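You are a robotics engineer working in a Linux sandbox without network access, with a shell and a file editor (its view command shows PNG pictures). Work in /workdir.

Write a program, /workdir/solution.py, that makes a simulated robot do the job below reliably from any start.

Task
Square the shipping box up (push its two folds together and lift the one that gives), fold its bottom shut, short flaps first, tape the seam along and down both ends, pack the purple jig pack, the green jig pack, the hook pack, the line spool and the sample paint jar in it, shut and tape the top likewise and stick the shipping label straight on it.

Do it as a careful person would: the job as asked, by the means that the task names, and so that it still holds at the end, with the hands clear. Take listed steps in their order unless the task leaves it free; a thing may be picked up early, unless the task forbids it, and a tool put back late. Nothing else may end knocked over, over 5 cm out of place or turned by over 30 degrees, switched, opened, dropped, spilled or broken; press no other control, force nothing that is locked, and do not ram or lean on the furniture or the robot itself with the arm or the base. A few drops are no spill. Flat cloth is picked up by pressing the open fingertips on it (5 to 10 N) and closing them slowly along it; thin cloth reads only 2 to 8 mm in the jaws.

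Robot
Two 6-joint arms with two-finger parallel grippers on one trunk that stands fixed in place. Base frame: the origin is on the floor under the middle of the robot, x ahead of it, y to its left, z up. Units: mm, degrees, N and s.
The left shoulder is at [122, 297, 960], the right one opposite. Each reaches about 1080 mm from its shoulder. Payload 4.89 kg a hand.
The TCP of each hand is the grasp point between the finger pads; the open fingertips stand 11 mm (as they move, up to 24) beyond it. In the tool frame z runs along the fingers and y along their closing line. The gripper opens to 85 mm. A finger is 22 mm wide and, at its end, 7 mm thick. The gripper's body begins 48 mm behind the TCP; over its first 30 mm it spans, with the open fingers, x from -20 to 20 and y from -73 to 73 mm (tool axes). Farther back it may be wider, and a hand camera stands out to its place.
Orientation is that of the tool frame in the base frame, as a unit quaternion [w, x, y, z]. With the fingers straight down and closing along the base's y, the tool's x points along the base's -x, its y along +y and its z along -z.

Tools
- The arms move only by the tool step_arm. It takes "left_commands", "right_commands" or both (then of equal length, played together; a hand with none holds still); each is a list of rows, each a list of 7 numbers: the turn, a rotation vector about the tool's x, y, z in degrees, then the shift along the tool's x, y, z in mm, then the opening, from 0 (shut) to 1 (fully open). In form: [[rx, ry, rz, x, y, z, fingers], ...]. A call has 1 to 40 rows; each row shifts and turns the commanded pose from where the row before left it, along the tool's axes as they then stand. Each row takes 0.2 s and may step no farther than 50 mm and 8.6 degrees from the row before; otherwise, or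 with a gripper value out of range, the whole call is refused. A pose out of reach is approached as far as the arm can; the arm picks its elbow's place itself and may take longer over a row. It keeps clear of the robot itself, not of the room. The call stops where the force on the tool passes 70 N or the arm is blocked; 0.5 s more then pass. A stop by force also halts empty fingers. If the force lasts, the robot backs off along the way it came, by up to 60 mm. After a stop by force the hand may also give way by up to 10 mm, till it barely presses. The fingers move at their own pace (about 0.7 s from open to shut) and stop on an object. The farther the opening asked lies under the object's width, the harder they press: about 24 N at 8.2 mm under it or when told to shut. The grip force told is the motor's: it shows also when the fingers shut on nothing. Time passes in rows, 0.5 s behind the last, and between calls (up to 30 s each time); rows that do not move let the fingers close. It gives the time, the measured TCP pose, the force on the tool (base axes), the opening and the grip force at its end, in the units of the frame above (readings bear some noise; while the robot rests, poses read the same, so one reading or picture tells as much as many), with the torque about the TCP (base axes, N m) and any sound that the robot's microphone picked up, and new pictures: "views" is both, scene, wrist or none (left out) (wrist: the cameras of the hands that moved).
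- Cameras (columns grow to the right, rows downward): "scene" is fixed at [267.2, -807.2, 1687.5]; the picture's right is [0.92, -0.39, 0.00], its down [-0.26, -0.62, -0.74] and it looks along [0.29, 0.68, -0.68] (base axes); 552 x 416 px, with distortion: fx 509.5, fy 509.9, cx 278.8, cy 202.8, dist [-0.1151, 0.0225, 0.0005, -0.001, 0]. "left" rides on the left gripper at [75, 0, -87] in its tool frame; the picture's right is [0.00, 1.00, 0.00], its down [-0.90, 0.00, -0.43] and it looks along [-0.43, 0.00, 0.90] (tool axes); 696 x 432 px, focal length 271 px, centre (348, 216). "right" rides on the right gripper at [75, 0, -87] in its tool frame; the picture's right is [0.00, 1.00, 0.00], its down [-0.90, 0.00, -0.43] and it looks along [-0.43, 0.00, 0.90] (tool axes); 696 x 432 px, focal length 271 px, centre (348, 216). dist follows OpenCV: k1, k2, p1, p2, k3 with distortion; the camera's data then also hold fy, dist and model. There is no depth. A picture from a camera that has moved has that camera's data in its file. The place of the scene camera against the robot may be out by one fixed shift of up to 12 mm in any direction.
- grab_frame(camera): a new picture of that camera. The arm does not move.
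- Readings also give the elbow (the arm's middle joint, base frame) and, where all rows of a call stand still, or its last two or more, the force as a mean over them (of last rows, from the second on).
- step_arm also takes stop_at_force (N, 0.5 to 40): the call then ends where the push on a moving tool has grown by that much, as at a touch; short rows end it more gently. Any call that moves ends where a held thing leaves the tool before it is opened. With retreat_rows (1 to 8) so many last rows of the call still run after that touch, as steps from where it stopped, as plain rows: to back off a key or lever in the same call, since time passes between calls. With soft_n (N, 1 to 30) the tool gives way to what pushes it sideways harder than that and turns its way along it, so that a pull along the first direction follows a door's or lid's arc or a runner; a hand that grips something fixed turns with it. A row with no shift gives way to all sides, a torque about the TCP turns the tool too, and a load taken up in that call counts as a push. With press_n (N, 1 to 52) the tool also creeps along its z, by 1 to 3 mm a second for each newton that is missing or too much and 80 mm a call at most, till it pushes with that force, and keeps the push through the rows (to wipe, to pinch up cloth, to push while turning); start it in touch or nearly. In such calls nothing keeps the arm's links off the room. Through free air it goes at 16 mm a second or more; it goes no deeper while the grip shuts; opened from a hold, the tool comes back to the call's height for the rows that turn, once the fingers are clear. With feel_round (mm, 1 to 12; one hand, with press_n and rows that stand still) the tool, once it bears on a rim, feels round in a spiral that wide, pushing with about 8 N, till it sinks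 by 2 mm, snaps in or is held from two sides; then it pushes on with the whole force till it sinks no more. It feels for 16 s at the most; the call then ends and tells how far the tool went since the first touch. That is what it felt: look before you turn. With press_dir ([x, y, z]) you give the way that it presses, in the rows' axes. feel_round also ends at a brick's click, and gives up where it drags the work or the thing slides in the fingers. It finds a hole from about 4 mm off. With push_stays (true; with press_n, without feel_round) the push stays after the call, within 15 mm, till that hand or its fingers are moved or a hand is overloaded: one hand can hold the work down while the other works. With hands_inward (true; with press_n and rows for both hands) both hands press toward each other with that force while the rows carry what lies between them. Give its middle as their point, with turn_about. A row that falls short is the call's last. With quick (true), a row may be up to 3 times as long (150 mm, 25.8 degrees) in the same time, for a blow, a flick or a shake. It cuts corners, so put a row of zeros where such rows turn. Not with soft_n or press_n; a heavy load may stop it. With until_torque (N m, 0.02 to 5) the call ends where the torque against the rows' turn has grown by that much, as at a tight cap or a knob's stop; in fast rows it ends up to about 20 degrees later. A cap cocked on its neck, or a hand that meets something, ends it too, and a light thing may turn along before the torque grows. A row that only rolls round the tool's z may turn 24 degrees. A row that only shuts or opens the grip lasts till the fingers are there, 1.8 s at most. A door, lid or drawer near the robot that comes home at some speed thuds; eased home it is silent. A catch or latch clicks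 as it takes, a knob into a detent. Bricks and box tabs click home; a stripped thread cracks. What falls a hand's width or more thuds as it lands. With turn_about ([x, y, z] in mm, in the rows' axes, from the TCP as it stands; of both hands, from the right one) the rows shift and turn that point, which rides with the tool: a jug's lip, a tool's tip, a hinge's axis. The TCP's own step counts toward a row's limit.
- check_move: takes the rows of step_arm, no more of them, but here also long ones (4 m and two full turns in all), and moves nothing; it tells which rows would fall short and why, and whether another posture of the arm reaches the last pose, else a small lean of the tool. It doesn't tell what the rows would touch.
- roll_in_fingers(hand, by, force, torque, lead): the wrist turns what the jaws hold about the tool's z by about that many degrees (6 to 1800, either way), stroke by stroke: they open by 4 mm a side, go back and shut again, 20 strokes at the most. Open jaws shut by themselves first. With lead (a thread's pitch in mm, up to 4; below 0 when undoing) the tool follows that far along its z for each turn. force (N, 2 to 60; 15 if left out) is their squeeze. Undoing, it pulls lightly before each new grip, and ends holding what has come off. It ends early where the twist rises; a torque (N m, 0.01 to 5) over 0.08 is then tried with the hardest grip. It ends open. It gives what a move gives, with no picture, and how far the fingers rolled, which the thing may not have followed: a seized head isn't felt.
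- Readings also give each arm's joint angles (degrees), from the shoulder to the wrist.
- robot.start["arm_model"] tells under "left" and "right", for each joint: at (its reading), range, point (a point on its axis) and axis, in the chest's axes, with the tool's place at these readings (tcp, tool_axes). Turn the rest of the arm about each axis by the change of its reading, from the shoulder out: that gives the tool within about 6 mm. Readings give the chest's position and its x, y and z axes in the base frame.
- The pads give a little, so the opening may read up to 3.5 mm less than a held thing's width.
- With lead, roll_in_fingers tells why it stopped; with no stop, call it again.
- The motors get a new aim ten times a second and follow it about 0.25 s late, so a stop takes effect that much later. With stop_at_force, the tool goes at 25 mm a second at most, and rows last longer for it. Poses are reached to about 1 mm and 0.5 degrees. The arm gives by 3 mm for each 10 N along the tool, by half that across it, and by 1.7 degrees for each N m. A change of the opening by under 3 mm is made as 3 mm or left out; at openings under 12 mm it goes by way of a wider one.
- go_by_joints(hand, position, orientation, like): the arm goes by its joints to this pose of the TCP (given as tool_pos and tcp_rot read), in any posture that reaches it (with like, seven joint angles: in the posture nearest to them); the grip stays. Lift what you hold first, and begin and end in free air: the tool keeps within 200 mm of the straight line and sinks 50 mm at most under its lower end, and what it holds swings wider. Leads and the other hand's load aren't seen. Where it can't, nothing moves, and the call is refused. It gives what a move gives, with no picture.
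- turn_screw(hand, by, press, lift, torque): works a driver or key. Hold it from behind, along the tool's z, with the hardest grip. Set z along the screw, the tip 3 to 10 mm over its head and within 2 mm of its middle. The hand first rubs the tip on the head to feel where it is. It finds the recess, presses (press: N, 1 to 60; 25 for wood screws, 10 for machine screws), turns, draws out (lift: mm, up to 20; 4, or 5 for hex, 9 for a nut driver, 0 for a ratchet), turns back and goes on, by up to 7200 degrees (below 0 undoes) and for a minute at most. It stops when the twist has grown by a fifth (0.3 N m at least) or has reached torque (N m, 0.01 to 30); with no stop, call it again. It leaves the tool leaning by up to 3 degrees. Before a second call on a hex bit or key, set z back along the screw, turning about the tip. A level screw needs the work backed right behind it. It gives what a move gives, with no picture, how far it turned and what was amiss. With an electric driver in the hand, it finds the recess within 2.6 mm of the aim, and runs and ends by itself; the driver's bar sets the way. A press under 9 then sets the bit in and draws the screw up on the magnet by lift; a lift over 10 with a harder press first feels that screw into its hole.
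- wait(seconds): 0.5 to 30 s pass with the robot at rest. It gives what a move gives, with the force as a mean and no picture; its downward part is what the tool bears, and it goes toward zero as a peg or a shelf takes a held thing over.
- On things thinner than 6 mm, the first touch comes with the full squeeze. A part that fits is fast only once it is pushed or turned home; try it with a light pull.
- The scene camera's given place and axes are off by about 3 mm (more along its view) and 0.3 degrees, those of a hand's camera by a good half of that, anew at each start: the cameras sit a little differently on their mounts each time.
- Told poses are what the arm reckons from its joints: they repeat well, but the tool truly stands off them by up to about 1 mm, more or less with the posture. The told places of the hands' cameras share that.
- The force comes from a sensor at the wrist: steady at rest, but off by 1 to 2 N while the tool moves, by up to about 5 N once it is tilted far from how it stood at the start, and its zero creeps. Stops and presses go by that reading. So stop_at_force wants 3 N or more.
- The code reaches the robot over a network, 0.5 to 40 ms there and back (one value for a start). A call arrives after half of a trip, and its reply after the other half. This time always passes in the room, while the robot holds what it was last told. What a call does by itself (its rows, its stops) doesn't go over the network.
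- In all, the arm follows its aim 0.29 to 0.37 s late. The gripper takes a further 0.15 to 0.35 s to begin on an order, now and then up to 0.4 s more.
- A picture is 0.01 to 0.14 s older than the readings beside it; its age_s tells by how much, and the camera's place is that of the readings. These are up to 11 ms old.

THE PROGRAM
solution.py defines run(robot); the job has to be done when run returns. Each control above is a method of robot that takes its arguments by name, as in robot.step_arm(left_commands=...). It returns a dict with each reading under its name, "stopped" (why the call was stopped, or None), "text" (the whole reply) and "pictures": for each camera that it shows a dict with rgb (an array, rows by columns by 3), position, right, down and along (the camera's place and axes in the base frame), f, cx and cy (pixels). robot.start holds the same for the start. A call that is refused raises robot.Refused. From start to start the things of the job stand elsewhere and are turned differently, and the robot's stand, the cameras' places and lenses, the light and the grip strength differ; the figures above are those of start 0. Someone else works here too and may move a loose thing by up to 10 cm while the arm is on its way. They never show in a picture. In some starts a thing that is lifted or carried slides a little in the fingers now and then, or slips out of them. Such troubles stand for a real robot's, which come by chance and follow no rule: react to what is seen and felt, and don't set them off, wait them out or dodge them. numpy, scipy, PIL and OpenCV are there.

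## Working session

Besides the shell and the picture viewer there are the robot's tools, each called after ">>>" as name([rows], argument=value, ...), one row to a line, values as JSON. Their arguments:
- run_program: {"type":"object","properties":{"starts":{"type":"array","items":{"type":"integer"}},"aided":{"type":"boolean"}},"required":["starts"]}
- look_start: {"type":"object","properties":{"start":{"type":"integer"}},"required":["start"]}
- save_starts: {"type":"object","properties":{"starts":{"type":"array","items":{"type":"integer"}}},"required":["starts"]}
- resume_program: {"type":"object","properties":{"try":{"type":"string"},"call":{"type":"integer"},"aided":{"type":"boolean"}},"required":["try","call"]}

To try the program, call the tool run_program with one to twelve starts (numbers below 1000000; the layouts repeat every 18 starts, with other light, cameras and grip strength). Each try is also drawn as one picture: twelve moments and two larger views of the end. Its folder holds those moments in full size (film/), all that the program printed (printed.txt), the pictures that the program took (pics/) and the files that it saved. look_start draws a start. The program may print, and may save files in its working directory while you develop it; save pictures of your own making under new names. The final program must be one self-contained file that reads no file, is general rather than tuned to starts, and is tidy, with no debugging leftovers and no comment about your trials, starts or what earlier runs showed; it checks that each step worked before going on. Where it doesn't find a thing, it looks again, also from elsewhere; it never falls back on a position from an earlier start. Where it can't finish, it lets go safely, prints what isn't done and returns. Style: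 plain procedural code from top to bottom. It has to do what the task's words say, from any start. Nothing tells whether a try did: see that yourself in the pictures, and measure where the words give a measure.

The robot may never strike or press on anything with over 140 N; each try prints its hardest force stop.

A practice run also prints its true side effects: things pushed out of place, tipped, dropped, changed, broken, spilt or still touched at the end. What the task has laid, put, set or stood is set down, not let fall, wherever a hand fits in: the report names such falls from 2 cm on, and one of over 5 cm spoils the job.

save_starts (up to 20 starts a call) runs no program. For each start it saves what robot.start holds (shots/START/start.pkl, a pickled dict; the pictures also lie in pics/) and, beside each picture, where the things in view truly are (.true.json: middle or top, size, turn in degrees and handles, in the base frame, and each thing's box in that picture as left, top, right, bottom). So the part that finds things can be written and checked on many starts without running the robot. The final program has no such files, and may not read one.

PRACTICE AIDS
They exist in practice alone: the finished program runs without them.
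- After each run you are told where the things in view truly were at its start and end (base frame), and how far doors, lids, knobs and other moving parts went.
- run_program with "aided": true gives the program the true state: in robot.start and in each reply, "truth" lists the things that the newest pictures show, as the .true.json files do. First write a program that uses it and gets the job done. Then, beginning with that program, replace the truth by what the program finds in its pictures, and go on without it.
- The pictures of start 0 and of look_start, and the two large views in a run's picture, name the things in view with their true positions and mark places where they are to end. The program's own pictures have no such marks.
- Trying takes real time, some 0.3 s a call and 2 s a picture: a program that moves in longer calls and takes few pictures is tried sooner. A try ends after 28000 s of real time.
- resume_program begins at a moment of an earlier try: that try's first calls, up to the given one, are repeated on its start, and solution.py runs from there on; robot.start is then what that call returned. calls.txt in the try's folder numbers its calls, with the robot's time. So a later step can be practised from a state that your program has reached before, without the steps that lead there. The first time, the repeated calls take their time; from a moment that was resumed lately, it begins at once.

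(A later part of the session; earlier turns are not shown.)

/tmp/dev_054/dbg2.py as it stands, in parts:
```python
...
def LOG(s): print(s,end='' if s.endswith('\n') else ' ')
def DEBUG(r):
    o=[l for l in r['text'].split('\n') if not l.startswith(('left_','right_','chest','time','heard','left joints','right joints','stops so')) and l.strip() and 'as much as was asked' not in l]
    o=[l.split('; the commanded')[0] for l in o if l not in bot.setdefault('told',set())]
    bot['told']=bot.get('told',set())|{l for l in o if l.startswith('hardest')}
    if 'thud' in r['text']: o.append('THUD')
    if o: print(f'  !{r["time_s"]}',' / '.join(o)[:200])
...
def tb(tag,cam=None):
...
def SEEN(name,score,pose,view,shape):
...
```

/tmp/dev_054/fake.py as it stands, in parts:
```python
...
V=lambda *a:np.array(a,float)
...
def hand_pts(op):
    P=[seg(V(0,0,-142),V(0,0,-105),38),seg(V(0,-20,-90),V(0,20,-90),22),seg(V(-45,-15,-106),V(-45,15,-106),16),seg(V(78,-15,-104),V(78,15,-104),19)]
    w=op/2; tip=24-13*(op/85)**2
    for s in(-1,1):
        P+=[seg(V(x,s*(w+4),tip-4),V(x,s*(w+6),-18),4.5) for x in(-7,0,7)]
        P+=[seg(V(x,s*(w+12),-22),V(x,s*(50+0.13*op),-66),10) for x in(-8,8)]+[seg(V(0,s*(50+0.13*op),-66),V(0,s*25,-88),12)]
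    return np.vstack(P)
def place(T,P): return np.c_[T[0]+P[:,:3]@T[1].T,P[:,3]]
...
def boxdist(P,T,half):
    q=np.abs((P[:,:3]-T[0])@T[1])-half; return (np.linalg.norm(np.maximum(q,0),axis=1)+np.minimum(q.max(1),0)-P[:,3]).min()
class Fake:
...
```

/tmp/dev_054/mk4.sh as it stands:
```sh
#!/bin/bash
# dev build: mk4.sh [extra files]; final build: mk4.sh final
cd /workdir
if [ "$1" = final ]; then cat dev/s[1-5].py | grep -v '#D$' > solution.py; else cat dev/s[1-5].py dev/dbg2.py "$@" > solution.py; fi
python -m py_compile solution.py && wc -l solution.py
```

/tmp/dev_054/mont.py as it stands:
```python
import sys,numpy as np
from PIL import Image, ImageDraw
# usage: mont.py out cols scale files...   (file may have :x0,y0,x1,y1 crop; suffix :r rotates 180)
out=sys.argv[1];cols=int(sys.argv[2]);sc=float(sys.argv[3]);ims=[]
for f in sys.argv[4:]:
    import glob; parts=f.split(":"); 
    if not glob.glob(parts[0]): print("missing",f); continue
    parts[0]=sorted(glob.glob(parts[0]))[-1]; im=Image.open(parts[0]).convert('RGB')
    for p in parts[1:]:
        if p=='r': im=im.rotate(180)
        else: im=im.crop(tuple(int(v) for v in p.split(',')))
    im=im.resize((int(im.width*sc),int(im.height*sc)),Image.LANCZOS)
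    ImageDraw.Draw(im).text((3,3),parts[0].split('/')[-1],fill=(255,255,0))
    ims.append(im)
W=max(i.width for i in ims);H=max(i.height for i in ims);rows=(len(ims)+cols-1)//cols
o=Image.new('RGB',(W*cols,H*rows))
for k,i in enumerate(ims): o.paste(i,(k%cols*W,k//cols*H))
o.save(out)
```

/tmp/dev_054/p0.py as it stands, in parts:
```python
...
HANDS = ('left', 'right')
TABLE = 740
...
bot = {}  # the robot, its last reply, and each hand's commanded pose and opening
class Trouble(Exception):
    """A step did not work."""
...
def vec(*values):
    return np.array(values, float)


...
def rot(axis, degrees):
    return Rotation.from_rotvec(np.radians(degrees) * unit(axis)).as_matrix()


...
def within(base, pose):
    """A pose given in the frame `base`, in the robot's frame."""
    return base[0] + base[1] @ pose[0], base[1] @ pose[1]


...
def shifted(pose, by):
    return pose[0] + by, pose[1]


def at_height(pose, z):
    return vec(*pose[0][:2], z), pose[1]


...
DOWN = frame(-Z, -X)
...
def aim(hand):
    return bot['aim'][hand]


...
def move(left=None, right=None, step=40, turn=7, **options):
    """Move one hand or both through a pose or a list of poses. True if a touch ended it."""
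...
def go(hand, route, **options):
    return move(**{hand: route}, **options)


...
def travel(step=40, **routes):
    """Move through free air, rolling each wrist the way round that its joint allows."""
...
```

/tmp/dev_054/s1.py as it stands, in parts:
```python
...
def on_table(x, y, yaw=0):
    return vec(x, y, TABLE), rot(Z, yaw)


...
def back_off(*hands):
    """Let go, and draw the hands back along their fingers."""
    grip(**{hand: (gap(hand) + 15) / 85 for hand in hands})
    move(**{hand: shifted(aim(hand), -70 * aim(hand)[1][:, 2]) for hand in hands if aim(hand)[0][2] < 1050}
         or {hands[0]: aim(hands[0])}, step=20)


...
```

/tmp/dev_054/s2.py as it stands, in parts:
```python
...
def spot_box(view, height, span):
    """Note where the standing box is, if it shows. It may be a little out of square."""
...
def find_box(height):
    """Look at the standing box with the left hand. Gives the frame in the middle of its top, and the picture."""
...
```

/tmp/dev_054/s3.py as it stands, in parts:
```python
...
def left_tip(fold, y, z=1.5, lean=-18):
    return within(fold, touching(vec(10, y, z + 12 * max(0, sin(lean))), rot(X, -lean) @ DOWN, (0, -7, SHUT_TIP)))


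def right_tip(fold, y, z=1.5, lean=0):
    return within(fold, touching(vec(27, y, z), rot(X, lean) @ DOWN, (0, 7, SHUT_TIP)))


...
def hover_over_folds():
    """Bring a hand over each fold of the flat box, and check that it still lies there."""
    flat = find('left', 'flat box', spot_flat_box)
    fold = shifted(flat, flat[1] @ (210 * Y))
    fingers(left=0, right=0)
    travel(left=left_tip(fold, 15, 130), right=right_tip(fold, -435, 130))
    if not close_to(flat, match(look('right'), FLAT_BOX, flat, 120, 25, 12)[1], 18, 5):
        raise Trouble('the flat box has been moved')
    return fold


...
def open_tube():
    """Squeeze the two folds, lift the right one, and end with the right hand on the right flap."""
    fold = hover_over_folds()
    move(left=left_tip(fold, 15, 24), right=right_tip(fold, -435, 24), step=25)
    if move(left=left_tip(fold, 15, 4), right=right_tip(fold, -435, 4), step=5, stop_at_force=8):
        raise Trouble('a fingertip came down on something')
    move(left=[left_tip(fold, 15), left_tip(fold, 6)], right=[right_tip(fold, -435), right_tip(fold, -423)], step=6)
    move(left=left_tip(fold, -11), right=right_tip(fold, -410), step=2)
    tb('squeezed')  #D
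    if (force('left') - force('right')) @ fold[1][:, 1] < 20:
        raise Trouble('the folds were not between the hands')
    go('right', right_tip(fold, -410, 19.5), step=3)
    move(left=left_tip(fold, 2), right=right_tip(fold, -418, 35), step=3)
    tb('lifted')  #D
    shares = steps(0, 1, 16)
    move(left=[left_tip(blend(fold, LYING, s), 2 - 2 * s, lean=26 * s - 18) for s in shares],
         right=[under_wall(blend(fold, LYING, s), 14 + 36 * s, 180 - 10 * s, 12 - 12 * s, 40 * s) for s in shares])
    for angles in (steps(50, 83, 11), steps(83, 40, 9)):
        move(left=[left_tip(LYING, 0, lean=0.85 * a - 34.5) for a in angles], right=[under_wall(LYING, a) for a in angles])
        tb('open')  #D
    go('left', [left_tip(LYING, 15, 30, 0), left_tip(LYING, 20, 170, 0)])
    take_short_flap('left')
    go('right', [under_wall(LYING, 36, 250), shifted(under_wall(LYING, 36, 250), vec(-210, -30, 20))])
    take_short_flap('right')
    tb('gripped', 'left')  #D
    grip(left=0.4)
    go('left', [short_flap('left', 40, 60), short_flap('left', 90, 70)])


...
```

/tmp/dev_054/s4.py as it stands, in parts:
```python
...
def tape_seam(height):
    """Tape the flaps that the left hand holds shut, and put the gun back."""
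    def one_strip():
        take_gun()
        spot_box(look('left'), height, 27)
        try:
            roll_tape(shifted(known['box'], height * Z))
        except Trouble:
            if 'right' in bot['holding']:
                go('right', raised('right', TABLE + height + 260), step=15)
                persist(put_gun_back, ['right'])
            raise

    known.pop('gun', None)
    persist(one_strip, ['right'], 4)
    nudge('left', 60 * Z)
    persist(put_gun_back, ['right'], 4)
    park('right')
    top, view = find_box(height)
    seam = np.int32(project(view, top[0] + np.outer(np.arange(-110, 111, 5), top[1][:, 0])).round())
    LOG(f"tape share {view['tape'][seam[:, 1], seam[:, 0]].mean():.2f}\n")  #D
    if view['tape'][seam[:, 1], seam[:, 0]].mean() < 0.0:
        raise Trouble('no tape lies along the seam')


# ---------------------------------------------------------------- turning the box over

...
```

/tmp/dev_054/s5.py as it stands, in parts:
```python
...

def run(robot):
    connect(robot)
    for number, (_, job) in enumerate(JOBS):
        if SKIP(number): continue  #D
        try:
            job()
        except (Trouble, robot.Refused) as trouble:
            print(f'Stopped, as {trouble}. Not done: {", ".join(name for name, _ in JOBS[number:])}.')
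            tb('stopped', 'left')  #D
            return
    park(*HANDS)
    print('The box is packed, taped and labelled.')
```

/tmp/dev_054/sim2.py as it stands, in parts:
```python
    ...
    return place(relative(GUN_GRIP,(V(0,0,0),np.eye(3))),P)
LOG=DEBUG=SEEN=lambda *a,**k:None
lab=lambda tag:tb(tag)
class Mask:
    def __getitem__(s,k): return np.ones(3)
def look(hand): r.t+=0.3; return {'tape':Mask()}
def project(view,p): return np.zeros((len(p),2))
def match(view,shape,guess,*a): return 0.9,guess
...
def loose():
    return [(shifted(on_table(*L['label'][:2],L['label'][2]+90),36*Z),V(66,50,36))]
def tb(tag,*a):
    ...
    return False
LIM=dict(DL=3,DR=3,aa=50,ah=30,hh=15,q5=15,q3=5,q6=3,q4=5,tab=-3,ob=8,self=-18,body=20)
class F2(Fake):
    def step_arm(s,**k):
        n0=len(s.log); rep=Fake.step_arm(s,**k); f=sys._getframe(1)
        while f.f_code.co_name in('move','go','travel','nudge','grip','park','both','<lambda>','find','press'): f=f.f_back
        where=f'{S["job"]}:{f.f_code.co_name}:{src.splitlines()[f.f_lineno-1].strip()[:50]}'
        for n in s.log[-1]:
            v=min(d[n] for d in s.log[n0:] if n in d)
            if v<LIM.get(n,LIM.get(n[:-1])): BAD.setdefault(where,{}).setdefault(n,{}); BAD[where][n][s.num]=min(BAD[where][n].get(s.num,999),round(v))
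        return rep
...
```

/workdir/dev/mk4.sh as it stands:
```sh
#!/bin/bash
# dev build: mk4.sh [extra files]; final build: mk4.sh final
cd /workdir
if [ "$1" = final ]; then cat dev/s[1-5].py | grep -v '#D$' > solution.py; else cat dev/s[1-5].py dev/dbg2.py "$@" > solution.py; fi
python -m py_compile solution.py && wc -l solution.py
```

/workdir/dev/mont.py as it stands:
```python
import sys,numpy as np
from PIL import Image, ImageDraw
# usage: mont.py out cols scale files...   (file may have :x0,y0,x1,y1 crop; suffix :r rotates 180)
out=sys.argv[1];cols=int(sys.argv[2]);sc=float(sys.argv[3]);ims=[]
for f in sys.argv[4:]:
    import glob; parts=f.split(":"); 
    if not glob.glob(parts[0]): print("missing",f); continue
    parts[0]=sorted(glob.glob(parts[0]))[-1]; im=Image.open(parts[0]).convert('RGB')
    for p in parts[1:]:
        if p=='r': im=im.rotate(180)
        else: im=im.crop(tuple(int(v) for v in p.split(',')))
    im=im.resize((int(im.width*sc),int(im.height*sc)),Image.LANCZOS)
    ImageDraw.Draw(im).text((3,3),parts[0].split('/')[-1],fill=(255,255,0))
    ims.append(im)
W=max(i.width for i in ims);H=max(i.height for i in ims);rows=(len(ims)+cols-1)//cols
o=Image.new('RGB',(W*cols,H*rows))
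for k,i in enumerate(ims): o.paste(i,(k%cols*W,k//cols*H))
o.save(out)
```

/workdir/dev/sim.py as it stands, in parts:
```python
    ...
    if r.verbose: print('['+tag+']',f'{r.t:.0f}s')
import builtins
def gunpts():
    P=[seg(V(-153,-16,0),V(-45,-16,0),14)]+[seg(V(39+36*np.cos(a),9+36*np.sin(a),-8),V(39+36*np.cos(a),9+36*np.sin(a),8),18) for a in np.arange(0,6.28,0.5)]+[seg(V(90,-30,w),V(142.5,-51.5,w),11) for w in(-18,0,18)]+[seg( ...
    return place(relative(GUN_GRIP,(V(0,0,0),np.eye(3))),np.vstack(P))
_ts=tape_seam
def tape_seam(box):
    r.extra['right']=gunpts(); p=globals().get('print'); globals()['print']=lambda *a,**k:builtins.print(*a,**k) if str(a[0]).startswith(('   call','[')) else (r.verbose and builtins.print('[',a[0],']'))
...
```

View /tmp/m.png

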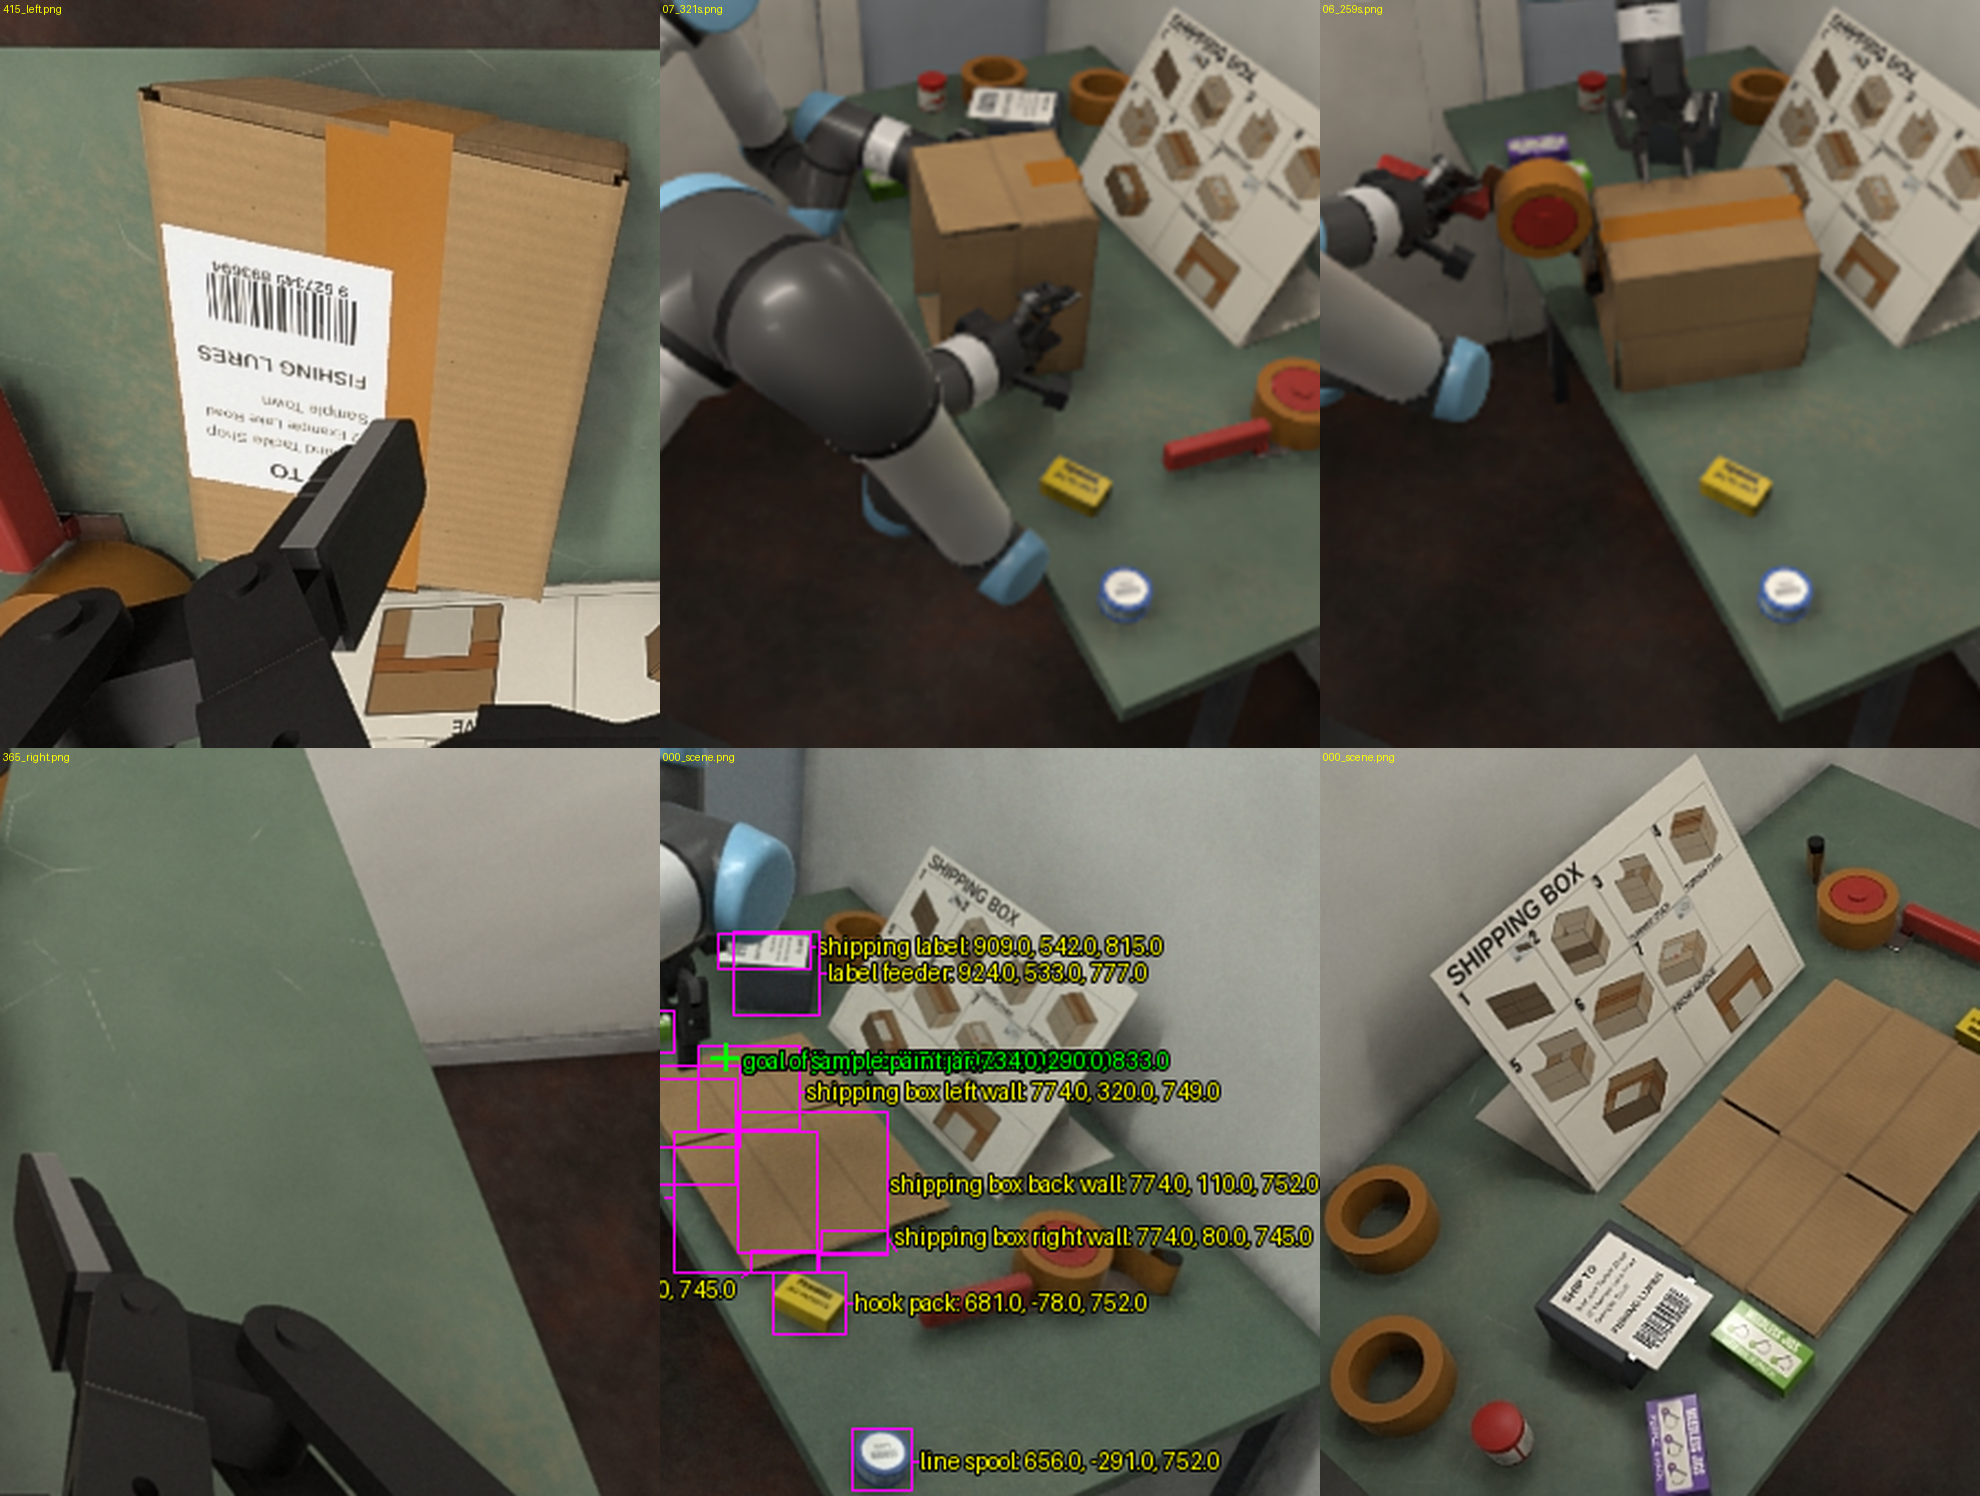

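```bash
cd /workdir; python - <<'E'
s=open('dev/s4.py').read()
a=s.index("    top, view = find_box(height)\n    seam"); b=s.index("# ---------------------------------------------------------------- turning")
s=s[:a]+'''    tape_shares(height)


def tape_shares(height):
    """How much of the seam, of the near end and of the far end shows tape, seen from before and behind the box."""
    top, _ = find_box(height)
    lines = [np.linspace(*ends, 20) for ends in (((-110, 0, 0), (110, 0, 0)), ((-124, 0, -10), (-124, 0, -42)),
                                                 ((124, 0, -10), (124, 0, -42)))]
    shown = np.zeros((3, 20), bool)
    for faces, pose in (((0, 1), (vec(-130, 0, 70), DOWN)), ((0, 2), (vec(150, 0, 60), rot(Y, -25) @ rot(Z, -150) @ DOWN))):
        travel(left=within(top, pose))
        view = look('left')
        for face in faces:
            u, v = np.int32(project(view, top[0] + lines[face] @ top[1].T).round()).T
            shown[face] |= view['tape'][v, u]
        KEEP('tape', view, top, lines)  #D
    LOG(f'tape shares {shown.mean(axis=1).tolist()}\\n')  #D
    return shown.mean(axis=1)


'''+s[b:]
open('dev/s4.py','w').write(s)
s=open('dev/s5.py').read()
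s=s.replace("""            tb('stopped', 'left')  #D
            return
""","""            tb('stopped', 'left')  #D
            let_go()
            return
""")
s=s.replace('''def run(robot):''','''def let_go():
    """Set down what the hands still hold, and draw them back."""
    try:
        for hand in list(bot['holding']):
            go(hand, at_height(aim(hand), TABLE + 20), step=5, stop_at_force=4)
        back_off(*HANDS)
    except (Trouble, bot['robot'].Refused) as trouble:
        print(f'The hands could not be drawn back, as {trouble}.')


def run(robot):''')
open('dev/s5.py','w').write(s)
s=open('dev/dbg2.py').read()
s=s.replace("FIRST=0\n","""FIRST=0
import builtins
def print(*a,**k):
    with open('log.txt','a') as f: builtins.print(*a,**k,file=f)
    if str(a[0]).startswith(('Trying','Stopped','The ')): builtins.print(f'{bot["reply"]["time_s"]:.0f}s',*a)
""")
s=s.replace("    if 'thud' in r['text']","    o=[l for l in o if 'left the tool' not in l or bot['holding']]\n    if 'thud' in r['text']")
s+='''def KEEP(name,view,top,lines):
    im=view['rgb'][...,::-1].copy()
    for l in lines:
        for u,v in project(view,top[0]+l[[0,-1]]@top[1].T): cv2.circle(im,(int(u+.5),int(v+.5)),1,(255,255,0),-1)
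    bot['n']=bot.get('n',0)+1; cv2.imwrite(f'seen_{bot["n"]:02d}_{name}.jpg',im)
'''
open('dev/dbg2.py','w').write(s)
s=open('dev/sim2.py').read()
s=s.replace("LOG=DEBUG=SEEN=","LOG=DEBUG=SEEN=KEEP=").replace("return np.ones(3)","return np.ones(20,bool)").replace("def look(hand): r.t+=0.3; return {'tape':Mask()}","def look(hand): r.t+=0.3; return {'tape':Mask()}\ndef spot_box(*a): return True")
s=s.replace("    return [(shifted(on_table(*L['label'][:2],L['label'][2]+90),36*Z),V(66,50,36))]","    return [(shifted(on_table(*L['label'][:2],L['label'][2]+90),36*Z),V(66,50,36)),((V(1040,170,900),rot(Y,25)),V(2,200,170))]")
s=s.replace("            d['ob'","            d['ob'")
s=s.replace("class F2(Fake):","""class F2(Fake):
    def state(s):
        d,k=Fake.state(s)
        if S['job']<4:
            G=[(shifted(on_table(*L[n]),z/2*Z),V(a/2,b/2,z/2)) for n,(a,b,z) in dict(purple=(95,50,28),green=(95,50,28),hook=(70,42,24),spool=(50,50,24),jar=(46,46,55)).items()]
            for h in s.T:
                P=place(s.T[h],np.vstack([hand_pts(s.op[h])]+([s.extra[h]] if h in s.extra else []))); d['goods'+h[0]]=min(boxdist(P,*g) for g in G)
        return d,k""").replace("LIM=dict(","LIM=dict(goods=6,")
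s=s.replace("for n in s.log[-1]:","for n in s.log[-1]:")
open('dev/sim2.py','w').write(s)
E
python dev/sim2.py | grep -v "^The box\|^[0-9]* \[" ; dev/mk4.sh
```

```text
0:stand_tube_up:move(**{hand: shifted(aim(hand), 75 * Z) for hand 
      DL 18x min 1@0 max 1
2:roll_tape:go('right', roller(-end - 45, 4 - tail, 55), step=
      obr 18x min -4@0 max -4
4:lay_in_box:travel(**{hand: [at_height(take, carry), at_height
      DR 16x min 1@0 max 1
      obl {14: 4}
4:lay_in_box:go(hand, at_height(put, carry), step=25)
      DR 16x min 1@0 max 1
4:in_box:travel(**{hand: [raised(hand, over[0][2]), over]})
      DR 16x min 0@0 max 0
5:fold_short_flaps:move(left=[on_far_flap(top, min(a, 25 + a / 2)) fo
      obr 18x min 7@0 max 7
5:fold_short_flaps:go('left', [on_far_flap(top, a) for a in steps(71,
      obr 18x min 7@0 max 7
5:fold_long_flaps:travel(right=[shifted(right_flap(0, -200), top[1] 
      q4r 18x min 4@0 max 4
6:roll_tape:go('right', roller(-end - 45, 4 - tail, 55), step=
      obr 18x min -4@0 max -4
7:stick_label:travel(right=[shifted(hold(60), vec(0, -120, 60)),
      obr 18x min 5@0 max 5
0:open_tube:move(left=[left_tip(fold, 15), left_tip(fold, 6)],
      obl {1: 6, 3: 5}
      goodsl {9: -11}
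0:open_tube:if move(left=left_tip(fold, 15, 4), right=right_ti
      obl {3: 7}
      goodsl {9: -11}
0:open_tube:move(left=left_tip(fold, -11), right=right_tip(fol
      obl {3: 6}
      goodsl {9: 0}
0:open_tube:move(left=left_tip(fold, 2), right=right_tip(fold,
      obl {3: 7}
      goodsl {9: 2}
4:take_good:travel(**{hand: [raised(hand, 970), at_height(over
      obr {3: 8}
0:open_tube:move(left=left_tip(fold, 15, 24), right=right_tip(
      goodsl {9: -3}
4:take_good:if go(hand, take, step=5, stop_at_force=6) and too
      obl {11: -4, 14: -2}
4:pinch:
      obl {11: 1, 14: 0}
1178 solution.py
```

```bash
cd /workdir; python - <<'E'
s=open('dev/s3.py').read()
s=s.replace("travel(left=left_tip(fold, 15, 130), right=right_tip(fold, -435, 130))","travel(left=left_tip(fold, -8, 130), right=right_tip(fold, -412, 130))")
s=s.replace("""    move(left=left_tip(fold, 15, 24), right=right_tip(fold, -435, 24), step=25)
    if move(left=left_tip(fold, 15, 4), right=right_tip(fold, -435, 4), step=5, stop_at_force=8):
        raise Trouble('a fingertip came down on something')
    move(left=[left_tip(fold, 15), left_tip(fold, 6)], right=[right_tip(fold, -435), right_tip(fold, -423)], step=6)
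""","""    move(left=left_tip(fold, -8, 35), right=right_tip(fold, -412, 35), step=25)
    # Going outward just over the card moves aside a pack that lies close to a fold.
    move(left=[left_tip(fold, -8, 15), left_tip(fold, 14, 15)], right=[right_tip(fold, -412, 19), right_tip(fold, -434, 19)], step=6)
    if move(left=left_tip(fold, 12, 4), right=right_tip(fold, -432, 4), step=5, stop_at_force=8):
        raise Trouble('a fingertip came down on something')
    move(left=[left_tip(fold, 12), left_tip(fold, 6)], right=[right_tip(fold, -432), right_tip(fold, -423)], step=6)
""")
open('dev/s3.py','w').write(s)
E
dev/mk4.sh
```

```text
1180 solution.py
```

>>> run_program(starts=[4,9,11,14], aided=true)

```text
start 4: the program ran to its end; ended at 40 s after 29 calls; force stops 0; side effects: none; picture: runs/055_start4/film.png
truly, at the start (base frame, mm): shipping box middle [824.0, 240.0, 742.0], turned -90.0 degrees; jig pack middle [725.0, 532.0, 754.0], turned 137.0 degrees; shipping box inside top [784.0, 240.0, 833.0], turned -90.0 degrees; jig pack middle [724.0, 402.0, 754.0], turned 179.0 degrees; hook pack middle [753.0, -90.0, 752.0], turned -1.0 degrees; line spool middle [705.0, -285.0, 752.0], turned -70.0 degrees; sample paint jar middle [864.0, 625.0, 767.0], turned 83.0 degrees; shipping label middle [840.0, 456.0, 815.0], turned -86.0 degrees; shipping box back bottom flap middle [733.0, 60.0, 752.0], turned to 0.0 degrees (shut 90.0, open 0.0); shipping box right bottom flap middle [737.0, 30.0, 745.0], turned to -0.0 degrees (shut 90.0, open 0.0); shipping box left bottom flap middle [737.0, 270.0, 749.0], turned to 0.0 degrees (shut 90.0, open 0.0)
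truly, at the end (base frame, mm): shipping box middle [824.0, 240.0, 742.0], turned -90.0 degrees; jig pack middle [725.0, 532.0, 754.0], turned 137.0 degrees; jig pack middle [724.0, 402.0, 754.0], turned 179.0 degrees; hook pack middle [753.0, -90.0, 752.0], turned -1.0 degrees; line spool middle [705.0, -285.0, 752.0], turned -70.0 degrees; sample paint jar middle [864.0, 625.0, 767.0], turned 83.0 degrees; shipping label middle [838.0, 462.0, 815.0], turned -89.0 degrees; shipping box left wall middle [824.0, 270.0, 749.0], turned to 2.0 degrees (shut 90.0, open 0.0); label feeder middle [856.0, 462.0, 777.0], turned -89.0 degrees; shipping box right wall middle [824.0, 30.0, 745.0], turned to 2.0 degrees (shut 90.0, open 0.0); shipping box left top flap middle [911.0, 270.0, 749.0], turned to 0.0 degrees (shut 90.0, open 0.0); shipping box left bottom flap middle [737.0, 270.0, 749.0], turned to 0.0 degrees (shut 90.0, open 0.0); shipping box back wall middle [824.0, 60.0, 752.0], turned to 178.0 degrees (shut 90.0, open 0.0); shipping box front top flap middle [915.0, 240.0, 742.0], turned to 0.0 degrees (shut 90.0, open 0.0); shipping box back top flap middle [915.0, 60.0, 752.0], turned to 0.0 degrees (shut 90.0, open 0.0); shipping box front bottom flap middle [733.0, 240.0, 742.0], turned to 0.0 degrees (shut 90.0, open 0.0)
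truly, parts that move: shipping box back bottom flap turns from 90 (shut) to 0 (open) degrees: 0 at the start, 0 to 0 on the way, 0 at the end; shipping box right bottom flap turns from 90 (shut) to 0 (open) degrees: -0 at the start, -0 to -0 on the way, -0 at the end; shipping box left bottom flap turns from 90 (shut) to 0 (open) degrees: 0 at the start, 0 to 0 on the way, 0 at the end; shipping box left wall turns from 90 (shut) to 0 (open) degrees: 2 at the start, 2 to 2 on the way, 2 at the end; shipping box front bottom flap turns from 90 (shut) to 0 (open) degrees: 0 at the start, 0 to 0 on the way, 0 at the end; shipping box left top flap turns from 90 (shut) to 0 (open) degrees: 0 at the start, 0 to 0 on the way, 0 at the end; shipping box front top flap turns from 90 (shut) to 0 (open) degrees: 0 at the start, 0 to 0 on the way, 0 at the end; shipping box back wall turns from 90 (shut) to 0 (open) degrees: 178 at the start, 178 to 178 on the way, 178 at the end
12s Trying again, as a fingertip came down on something.
24s Trying again, as a fingertip came down on something.
38s Stopped, as a fingertip came down on something. Not done: squaring the box, shutting the bottom, taping the bottom, turning the box over, packing, shutting the top, taping the top, labelling.

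start 9: the program crashed; ended at 281 s after 127 calls; force stops 0; side effects: none; picture: runs/055_start9/film.png
truly, at the start (base frame, mm): jig pack middle [726.0, 594.0, 754.0], turned 167.0 degrees; shipping box inside top [734.0, 340.0, 833.0], turned -90.0 degrees; jig pack middle [787.0, 502.0, 754.0], turned -14.0 degrees; hook pack middle [711.0, -78.0, 752.0], turned 62.0 degrees; line spool middle [716.0, -212.0, 752.0], turned 111.0 degrees; sample paint jar middle [804.0, 697.0, 767.0], turned 66.0 degrees; shipping label middle [912.0, 580.0, 815.0], turned -84.0 degrees; shipping box back bottom flap middle [683.0, 160.0, 752.0], turned to 0.0 degrees (shut 90.0, open 0.0); shipping box left bottom flap middle [687.0, 370.0, 749.0], turned to 0.0 degrees (shut 90.0, open 0.0); shipping box front bottom flap middle [683.0, 340.0, 742.0], turned to 0.0 degrees (shut 90.0, open 0.0); shipping box left wall middle [774.0, 370.0, 749.0], turned to 2.0 degrees (shut 90.0, open 0.0)
truly, at the end (base frame, mm): shipping box middle [723.0, 34.0, 876.0], turned -11.0 degrees; jig pack middle [726.0, 594.0, 754.0], turned 167.0 degrees; shipping box inside top [740.0, 124.0, 916.0], turned -11.0 degrees; jig pack middle [788.0, 510.0, 754.0], turned -13.0 degrees; hook pack middle [711.0, -78.0, 752.0], turned 62.0 degrees; line spool middle [716.0, -212.0, 752.0], turned 111.0 degrees; shipping box right bottom flap middle [818.0, 111.0, 918.0], turned to 90.0 degrees (shut 90.0, open 0.0); shipping box right wall middle [863.0, 101.0, 876.0], turned to 87.9 degrees (shut 90.0, open 0.0); shipping box back bottom flap middle [755.0, 168.0, 922.0], turned to 90.3 degrees (shut 90.0, open 0.0); shipping box front bottom flap middle [731.0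, 79.0, 922.0], turned to 90.2 degrees (shut 90.0, open 0.0); shipping box right top flap middle [863.0, 101.0, 789.0], turned to -0.0 degrees (shut 90.0, open 0.0); shipping box back wall middle [763.0, 213.0, 876.0], turned to 92.1 degrees (shut 90.0, open 0.0); shipping box left bottom flap middle [668.0, 136.0, 918.0], turned to 90.0 degrees (shut 90.0, open 0.0); shipping leaflet middle [1038.0, 238.0, 873.0], turned -97.0 degrees; shipping box front top flap middle [723.0, 34.0, 785.0], turned to 0.7 degrees (shut 90.0, open 0.0); shipping box left wall middle [623.0, 146.0, 876.0], turned to 87.9 degrees (shut 90.0, open 0.0)
truly, parts that move: shipping box back bottom flap turns from 90 (shut) to 0 (open) degrees: 0 at the start, -0.3 to 90.3 on the way, 90.3 at the end; shipping box left bottom flap turns from 90 (shut) to 0 (open) degrees: 0 at the start, -1.7 to 136.9 on the way, 90 at the end; shipping box front bottom flap turns from 90 (shut) to 0 (open) degrees: 0 at the start, -1.5 to 90.3 on the way, 90.2 at the end; shipping box left wall turns from 90 (shut) to 0 (open) degrees: 2 at the start, 2 to 134.1 on the way, 87.9 at the end; shipping box left top flap turns from 90 (shut) to 0 (open) degrees: 0 at the start, 0 to 0 on the way, 0 at the end; shipping box front top flap turns from 90 (shut) to 0 (open) degrees: 0 at the start, 0 to 2.2 on the way, 0.7 at the end; shipping box back wall turns from 90 (shut) to 0 (open) degrees: 178 at the start, 45.9 to 178 on the way, 92.1 at the end; shipping box back top flap turns from 90 (shut) to 0 (open) degrees: 0 at the start, -0.9 to 0.3 on the way, 0.3 at the end
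Traceback (most recent call last):
  File "solution.py", line 1117, in run
    job()
    ~~~^^
  File "solution.py", line 1093, in <lambda>
    ('taping the bottom', lambda: tape_seam(HALF_SHUT_HEIGHT)),
                                  ~~~~~~~~~^^^^^^^^^^^^^^^^^^
  File "solution.py", line 804, in tape_seam
    tape_shares(height)
    ~~~~~~~~~~~^^^^^^^^
  File "solution.py", line 818, in tape_shares
    shown[face] |= view['tape'][v, u]
                   ~~~~~~~~~~~~^^^^^^
IndexError: index 653 is out of bounds for axis 0 with size 432

start 11: the program crashed; ended at 281 s after 126 calls; force stops 0; side effects: none; picture: runs/055_start11/film.png
truly, at the start (base frame, mm): shipping box middle [824.0, 240.0, 742.0], turned -90.0 degrees; jig pack middle [789.0, 484.0, 754.0], turned 53.0 degrees; shipping box inside top [784.0, 240.0, 833.0], turned -90.0 degrees; jig pack middle [766.0, 649.0, 754.0], turned 62.0 degrees; hook pack middle [742.0, -149.0, 752.0], turned 101.0 degrees; line spool middle [739.0, -242.0, 752.0], turned 79.0 degrees; sample paint jar middle [690.0, 465.0, 767.0], turned 63.0 degrees; shipping label middle [905.0, 451.0, 815.0], turned -102.0 degrees; shipping box left bottom flap middle [737.0, 270.0, 749.0], turned to 0.0 degrees (shut 90.0, open 0.0); shipping box front bottom flap middle [733.0, 240.0, 742.0], turned to 0.0 degrees (shut 90.0, open 0.0); shipping box left wall middle [824.0, 270.0, 749.0], turned to 2.0 degrees (shut 90.0, open 0.0); label feeder middle [923.0, 448.0, 777.0], turned -102.0 degrees; shipping box back bottom flap middle [733.0, 60.0, 752.0], turned to 0.0 degrees (shut 90.0, open 0.0)
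truly, at the end (base frame, mm): shipping box middle [727.0, 36.0, 876.0], turned -10.0 degrees; shipping box inside top [743.0, 126.0, 916.0], turned -10.0 degrees; jig pack middle [766.0, 649.0, 754.0], turned 62.0 degrees; hook pack middle [742.0, -149.0, 752.0], turned 101.0 degrees; line spool middle [739.0, -242.0, 752.0], turned 79.0 degrees; shipping label middle [905.0, 451.0, 815.0], turned -102.0 degrees; shipping box right bottom flap middle [821.0, 114.0, 918.0], turned to 90.0 degrees (shut 90.0, open 0.0); shipping box right wall middle [866.0, 105.0, 876.0], turned to 87.9 degrees (shut 90.0, open 0.0); shipping box back bottom flap middle [757.0, 171.0, 922.0], turned to 90.2 degrees (shut 90.0, open 0.0); shipping box front bottom flap middle [735.0, 81.0, 922.0], turned to 90.2 degrees (shut 90.0, open 0.0); shipping box right top flap middle [866.0, 104.0, 789.0], turned to -0.0 degrees (shut 90.0, open 0.0); shipping box back wall middle [765.0, 216.0, 876.0], turned to 92.1 degrees (shut 90.0, open 0.0); shipping box left bottom flap middle [671.0, 138.0, 918.0], turned to 90.0 degrees (shut 90.0, open 0.0); shipping leaflet middle [1084.0, 111.0, 873.0], turned -99.0 degrees; shipping box front top flap middle [727.0, 37.0, 785.0], turned to 1.0 degrees (shut 90.0, open 0.0); shipping box left wall middle [626.0, 147.0, 876.0], turned to 87.9 degrees (shut 90.0, open 0.0)
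truly, parts that move: shipping box left bottom flap turns from 90 (shut) to 0 (open) degrees: 0 at the start, -1.5 to 136.6 on the way, 90 at the end; shipping box front bottom flap turns from 90 (shut) to 0 (open) degrees: 0 at the start, -1.5 to 90.3 on the way, 90.2 at the end; shipping box left wall turns from 90 (shut) to 0 (open) degrees: 2 at the start, 2 to 133.9 on the way, 87.9 at the end; shipping box back bottom flap turns from 90 (shut) to 0 (open) degrees: 0 at the start, -0.2 to 90.3 on the way, 90.2 at the end; shipping box right bottom flap turns from 90 (shut) to 0 (open) degrees: -0 at the start, -0.5 to 135.1 on the way, 90 at the end; shipping box left top flap turns from 90 (shut) to 0 (open) degrees: 0 at the start, 0 to 0 on the way, 0 at the end; shipping box front top flap turns from 90 (shut) to 0 (open) degrees: 0 at the start, 0 to 2.5 on the way, 1 at the end; shipping box right wall turns from 90 (shut) to 0 (open) degrees: 2 at the start, 2 to 133.9 on the way, 87.9 at the end
Traceback (most recent call last):
  File "solution.py", line 1117, in run
    job()
    ~~~^^
  File "solution.py", line 1093, in <lambda>
    ('taping the bottom', lambda: tape_seam(HALF_SHUT_HEIGHT)),
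                                  ~~~~~~~~~^^^^^^^^^^^^^^^^^^
  File "solution.py", line 804, in tape_seam
    tape_shares(height)
    ~~~~~~~~~~~^^^^^^^^
  File "solution.py", line 818, in tape_shares
    shown[face] |= view['tape'][v, u]
                   ~~~~~~~~~~~~^^^^^^
IndexError: index 655 is out of bounds for axis 0 with size 432

start 14: the program ran to its end; ended at 55 s after 34 calls; force stops 0; side effects: none; picture: runs/055_start14/film.png
truly, at the start (base frame, mm): shipping box middle [834.0, 238.0, 742.0], turned -94.0 degrees; jig pack middle [835.0, 537.0, 754.0], turned 85.0 degrees; shipping box inside top [794.0, 241.0, 833.0], turned -94.0 degrees; jig pack middle [800.0, 428.0, 754.0], turned 18.0 degrees; hook pack middle [734.0, -152.0, 752.0], turned -145.0 degrees; line spool middle [686.0, -281.0, 752.0], turned -53.0 degrees; sample paint jar middle [698.0, 687.0, 767.0], turned 52.0 degrees; shipping label middle [954.0, 488.0, 815.0], turned -79.0 degrees; shipping box back bottom flap middle [731.0, 64.0, 752.0], turned to 0.0 degrees (shut 90.0, open 0.0); shipping box right bottom flap middle [733.0, 34.0, 745.0], turned to -0.0 degrees (shut 90.0, open 0.0); shipping box back wall middle [822.0, 58.0, 752.0], turned to 178.0 degrees (shut 90.0, open 0.0); shipping box left bottom flap middle [749.0, 274.0, 749.0], turned to 0.0 degrees (shut 90.0, open 0.0); shipping box front bottom flap middle [743.0, 244.0, 742.0], turned to 0.0 degrees (shut 90.0, open 0.0)
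truly, at the end (base frame, mm): shipping box middle [768.0, 175.0, 742.0], turned -90.0 degrees; jig pack middle [835.0, 537.0, 754.0], turned 85.0 degrees; shipping box inside top [729.0, 175.0, 833.0], turned -90.0 degrees; jig pack middle [800.0, 428.0, 754.0], turned 18.0 degrees; hook pack middle [734.0, -152.0, 752.0], turned -145.0 degrees; line spool middle [686.0, -281.0, 752.0], turned -53.0 degrees; sample paint jar middle [698.0, 687.0, 767.0], turned 52.0 degrees; shipping label middle [954.0, 488.0, 815.0], turned -79.0 degrees; shipping box left wall middle [768.0, 207.0, 761.0], turned to 9.8 degrees (shut 90.0, open 0.0); shipping box back wall middle [768.0, -2.0, 776.0], turned to 170.2 degrees (shut 90.0, open 0.0); shipping box left top flap middle [856.0, 207.0, 761.0], turned to 0.0 degrees (shut 90.0, open 0.0); shipping box left bottom flap middle [681.0, 207.0, 761.0], turned to 0.3 degrees (shut 90.0, open 0.0); shipping box back top flap middle [860.0, -2.0, 776.0], turned to 0.0 degrees (shut 90.0, open 0.0); shipping box right top flap middle [856.0, -34.0, 757.0], turned to -0.0 degrees (shut 90.0, open 0.0); shipping box back bottom flap middle [677.0, -2.0, 776.0], turned to 0.0 degrees (shut 90.0, open 0.0); shipping box right bottom flap middle [681.0, -34.0, 757.0], turned to -0.0 degrees (shut 90.0, open 0.0)
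truly, parts that move: shipping box back bottom flap turns from 90 (shut) to 0 (open) degrees: 0 at the start, 0 to 0 on the way, 0 at the end; shipping box right bottom flap turns from 90 (shut) to 0 (open) degrees: -0 at the start, -0 to -0 on the way, -0 at the end; shipping box back wall turns from 90 (shut) to 0 (open) degrees: 178 at the start, 97.6 to 178 on the way, 170.2 at the end; shipping box left bottom flap turns from 90 (shut) to 0 (open) degrees: 0 at the start, 0 to 0.3 on the way, 0.3 at the end; shipping box front bottom flap turns from 90 (shut) to 0 (open) degrees: 0 at the start, 0 to 0 on the way, 0 at the end; shipping box left wall turns from 90 (shut) to 0 (open) degrees: 2 at the start, 2 to 82.4 on the way, 9.8 at the end; shipping box left top flap turns from 90 (shut) to 0 (open) degrees: 0 at the start, 0 to 0 on the way, 0 at the end; shipping box back top flap turns from 90 (shut) to 0 (open) degrees: 0 at the start, 0 to 0 on the way, 0 at the end
36s Trying again, as the left hand missed the short flap.
45s Trying again, as the flat box has been moved.
52s Stopped, as the flat box has been moved. Not done: squaring the box, shutting the bottom, taping the bottom, turning the box over, packing, shutting the top, taping the top, labelling.
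```

```bash
cd /workdir; for s in 4 14 9; do echo "--- $s"; cut -c1-170 runs/055_start$s/log.txt; done; grep -h "^\[\|rips" runs/055_start11/log.txt; python dev/mont.py /tmp/m.png 3 1 runs/055_start4/seen_01* runs/055_start4/film/03* runs/055_start14/seen_01* runs/055_start14/film/0[5-7]* runs/055_start9/seen_*tape.jpg
```

```text
--- 4
== 0 t=0.0 
[ipping box 0.48 [821. 245.] -0 err [-3.  5.] -0.1]
Trying again, as a fingertip came down on something.
[ipping box 0.48 [820. 245.] -0 err [-4.  5.] -0.1]
Trying again, as a fingertip came down on something.
[ipping box 0.48 [821. 245.] -0 err [-3.  5.] -0.2]
Stopped, as a fingertip came down on something. Not done: squaring the box, shutting the bottom, taping the bottom, turning the box over, packing, shutting the top, tapin
stopped t=38 l[0,-2,-1]o0 r[1,0,-1]o0 fw[824, 240, 742] th:2 in[784, 240, 833]y-90
--- 14
== 0 t=0.0 
[ipping box 0.57 [832. 240.] -4 err [-2.  2.] 0.3]
squeezed t=16 l[0,26,4]o0 r[-1,-24,1]o0 
lifted t=19 l[0,2,5]o0 r[0,-1,0]o0 
open t=26 l[0,2,1]o0 r[0,-2,7]o0 
open t=28 l[-2,5,6]o0 r[-2,-4,4]o0 
Trying again, as the left hand missed the short flap.
[ipping box 0.37 [765. 182.] -1 err [-3.  7.] -0.7]
Trying again, as the flat box has been moved.
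[ipping box 0.39 [764. 182.] -1 err [-4.  7.] -0.5]
Stopped, as the flat box has been moved. Not done: squaring the box, shutting the bottom, taping the bottom, turning the box over, packing, shutting the top, taping the t
stopped t=52 l[0,1,0]o0 r[-1,0,0]o0 th:10 in[729, 175, 833]y-90
--- 9
== 0 t=0.0 
[ipping box 0.51 [771. 335.] -0]
squeezed t=19 l[-2,29,4]o0 r[0,-28,4]o0 
lifted t=22 l[-1,2,7]o0 r[0,-4,-1]o0 
open t=29 l[0,3,-2]o0 r[-1,0,4]o0 
open t=32 l[-3,5,6]o0 r[-2,-2,3]o0 
gripped t=50 l[1,0,6]o4 r[-3,0,2]o4 fw[766, 171, 742] th:38 in[726, 171, 833]y-90
both t=79 l[1,-4,1]o4 r[-5,-3,11]o4 
down t=85 l[-1,0,2]o4 r[1,4,6]o4 
stands t=88 l[0,0,0]o34 r[0,0,-1]o34 fw[667, 172, 876] th:90 in[758, 171, 916]y-91
== 1 t=87.9 
folding t=91 l[0,1,0]o0 r[-1,1,0]o0 
creased t=109 l[0,1,0]o0 r[0,0,-1]o0 fw[666, 171, 876] th:91 in[758, 170, 916]y-91 lB:83 rB:82
[box inside 0.61 [757. 170.] -92 err [-1. -0.] -0.8]
taken t=119 l[0,0,0]o4 r[0,0,0]o0 
[box inside 0.50 [738. 131.] -10 err [1. 1.] 0.3]
held t=132 l[1,0,2]o85 r[0,2,0]o0 th:88 in[737, 130, 916]y-10 lB:93 rB:93
gripA t=140 l[0,0,1]o85 r[-4,-3,0]o4 
A t=144 l[0,0,1]o85 r[-3,-2,3]o4 th:88 fB:74 in[737, 128, 916]y-10 lB:93 rB:93
B t=153 l[-1,4,8]o46 r[-1,-5,0]o4 fw[721, 34, 876] bB:69 th:88 fB:74 in[738, 124, 916]y-11 lB:89 rB:89
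11.0@0.0 16.2@3.3 18.4@4.7 flat t=160 l[-2,2,18]o49 r[-3,-2,0]o8 fw[721, 30, 876] bB:90 th:88 fB:90 in[738, 120, 916]y-11 lB:90 rB:90
== 2 t=161.8 
[d tape gun 0.56 [ 939. -126.] -8]
[d tape gun 0.46 [ 935. -128.] -8 err [-4. -1.] 0.7]
hub taken 286,133 n16632 gap 22.3
[box inside 0.49 [739. 116.] -13 err [ 1. -4.] -2.3]
hub far 287,131 n16252 gap 22.3
4.7@0.0 6.2@4.7 8.6@7.3 rips 1 [ 6. -1.  0.]
8.2@0.0 9.2@2.5 rips 2 [ 6. -1. -0.]
9.8@0.0 rips 2 [ 2. -1. 11.]
  !209.7 stopped in row 2 (left hand): the held thing left the tool
15.4@0.0 19.8@1.9 brace t=217 l[-2,0,19]o47 r[-1,2,9]o22 
12.5@0.0 9.5@-2.2 rips 7 [ 2. -1.  8.]
6.7@0.0 8.3@1.3 rips 2 [-7. -2.  1.]
cut heard: snap
taped t=247 l[-1,1,19]o47 r[-2,1,-4]o22 bB:90 th:88 fB:90 in[740, 124, 916]y-11 lB:90 rB:90
  !248.1 stopped in row 2 (left hand): the held thing left the tool
hub back 289,130 n17585 gap 22.3
[d tape gun 0.47 [ 935. -127.] -8 err [-3.  0.] 0.9]
[box inside 0.67 [742. 124.] -10 err [ 2. -0.] 0.5]
[ipping box 0.50 [823. 246.] 0 err [-1.  6.] 0.4]
[box inside 0.60 [759. 171.] -91 err [2. 1.] -0.0]
[box inside 0.48 [740. 132.] -10 err [2. 2.] 0.1]
[d tape gun 0.69 [ 947. -237.] -4]
[d tape gun 0.53 [ 946. -238.] -4 err [-3. -1.] 0.6]
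[box inside 0.42 [743. 123.] -11 err [5. 1.] -0.1]
1.7@0.0 5.6@6.0 8.0@9.4 rips 1 [ 5. -1. -1.]
8.7@0.0 rips 2 [ 4. -1. -1.]
11.0@0.0 9.8@-1.5 rips 2 [ 2. -0.  9.]
7.6@0.0 rips 7 [ 1. -0.  7.]
4.4@0.0 5.0@3.6 7.0@6.6 rips 3 [-7.  0. -1.]
[d tape gun 0.55 [ 947. -243.] -8 err [-3. -1.] 0.4]
[box inside 0.64 [746. 128.] -10 err [3. 2.] 0.3]
```

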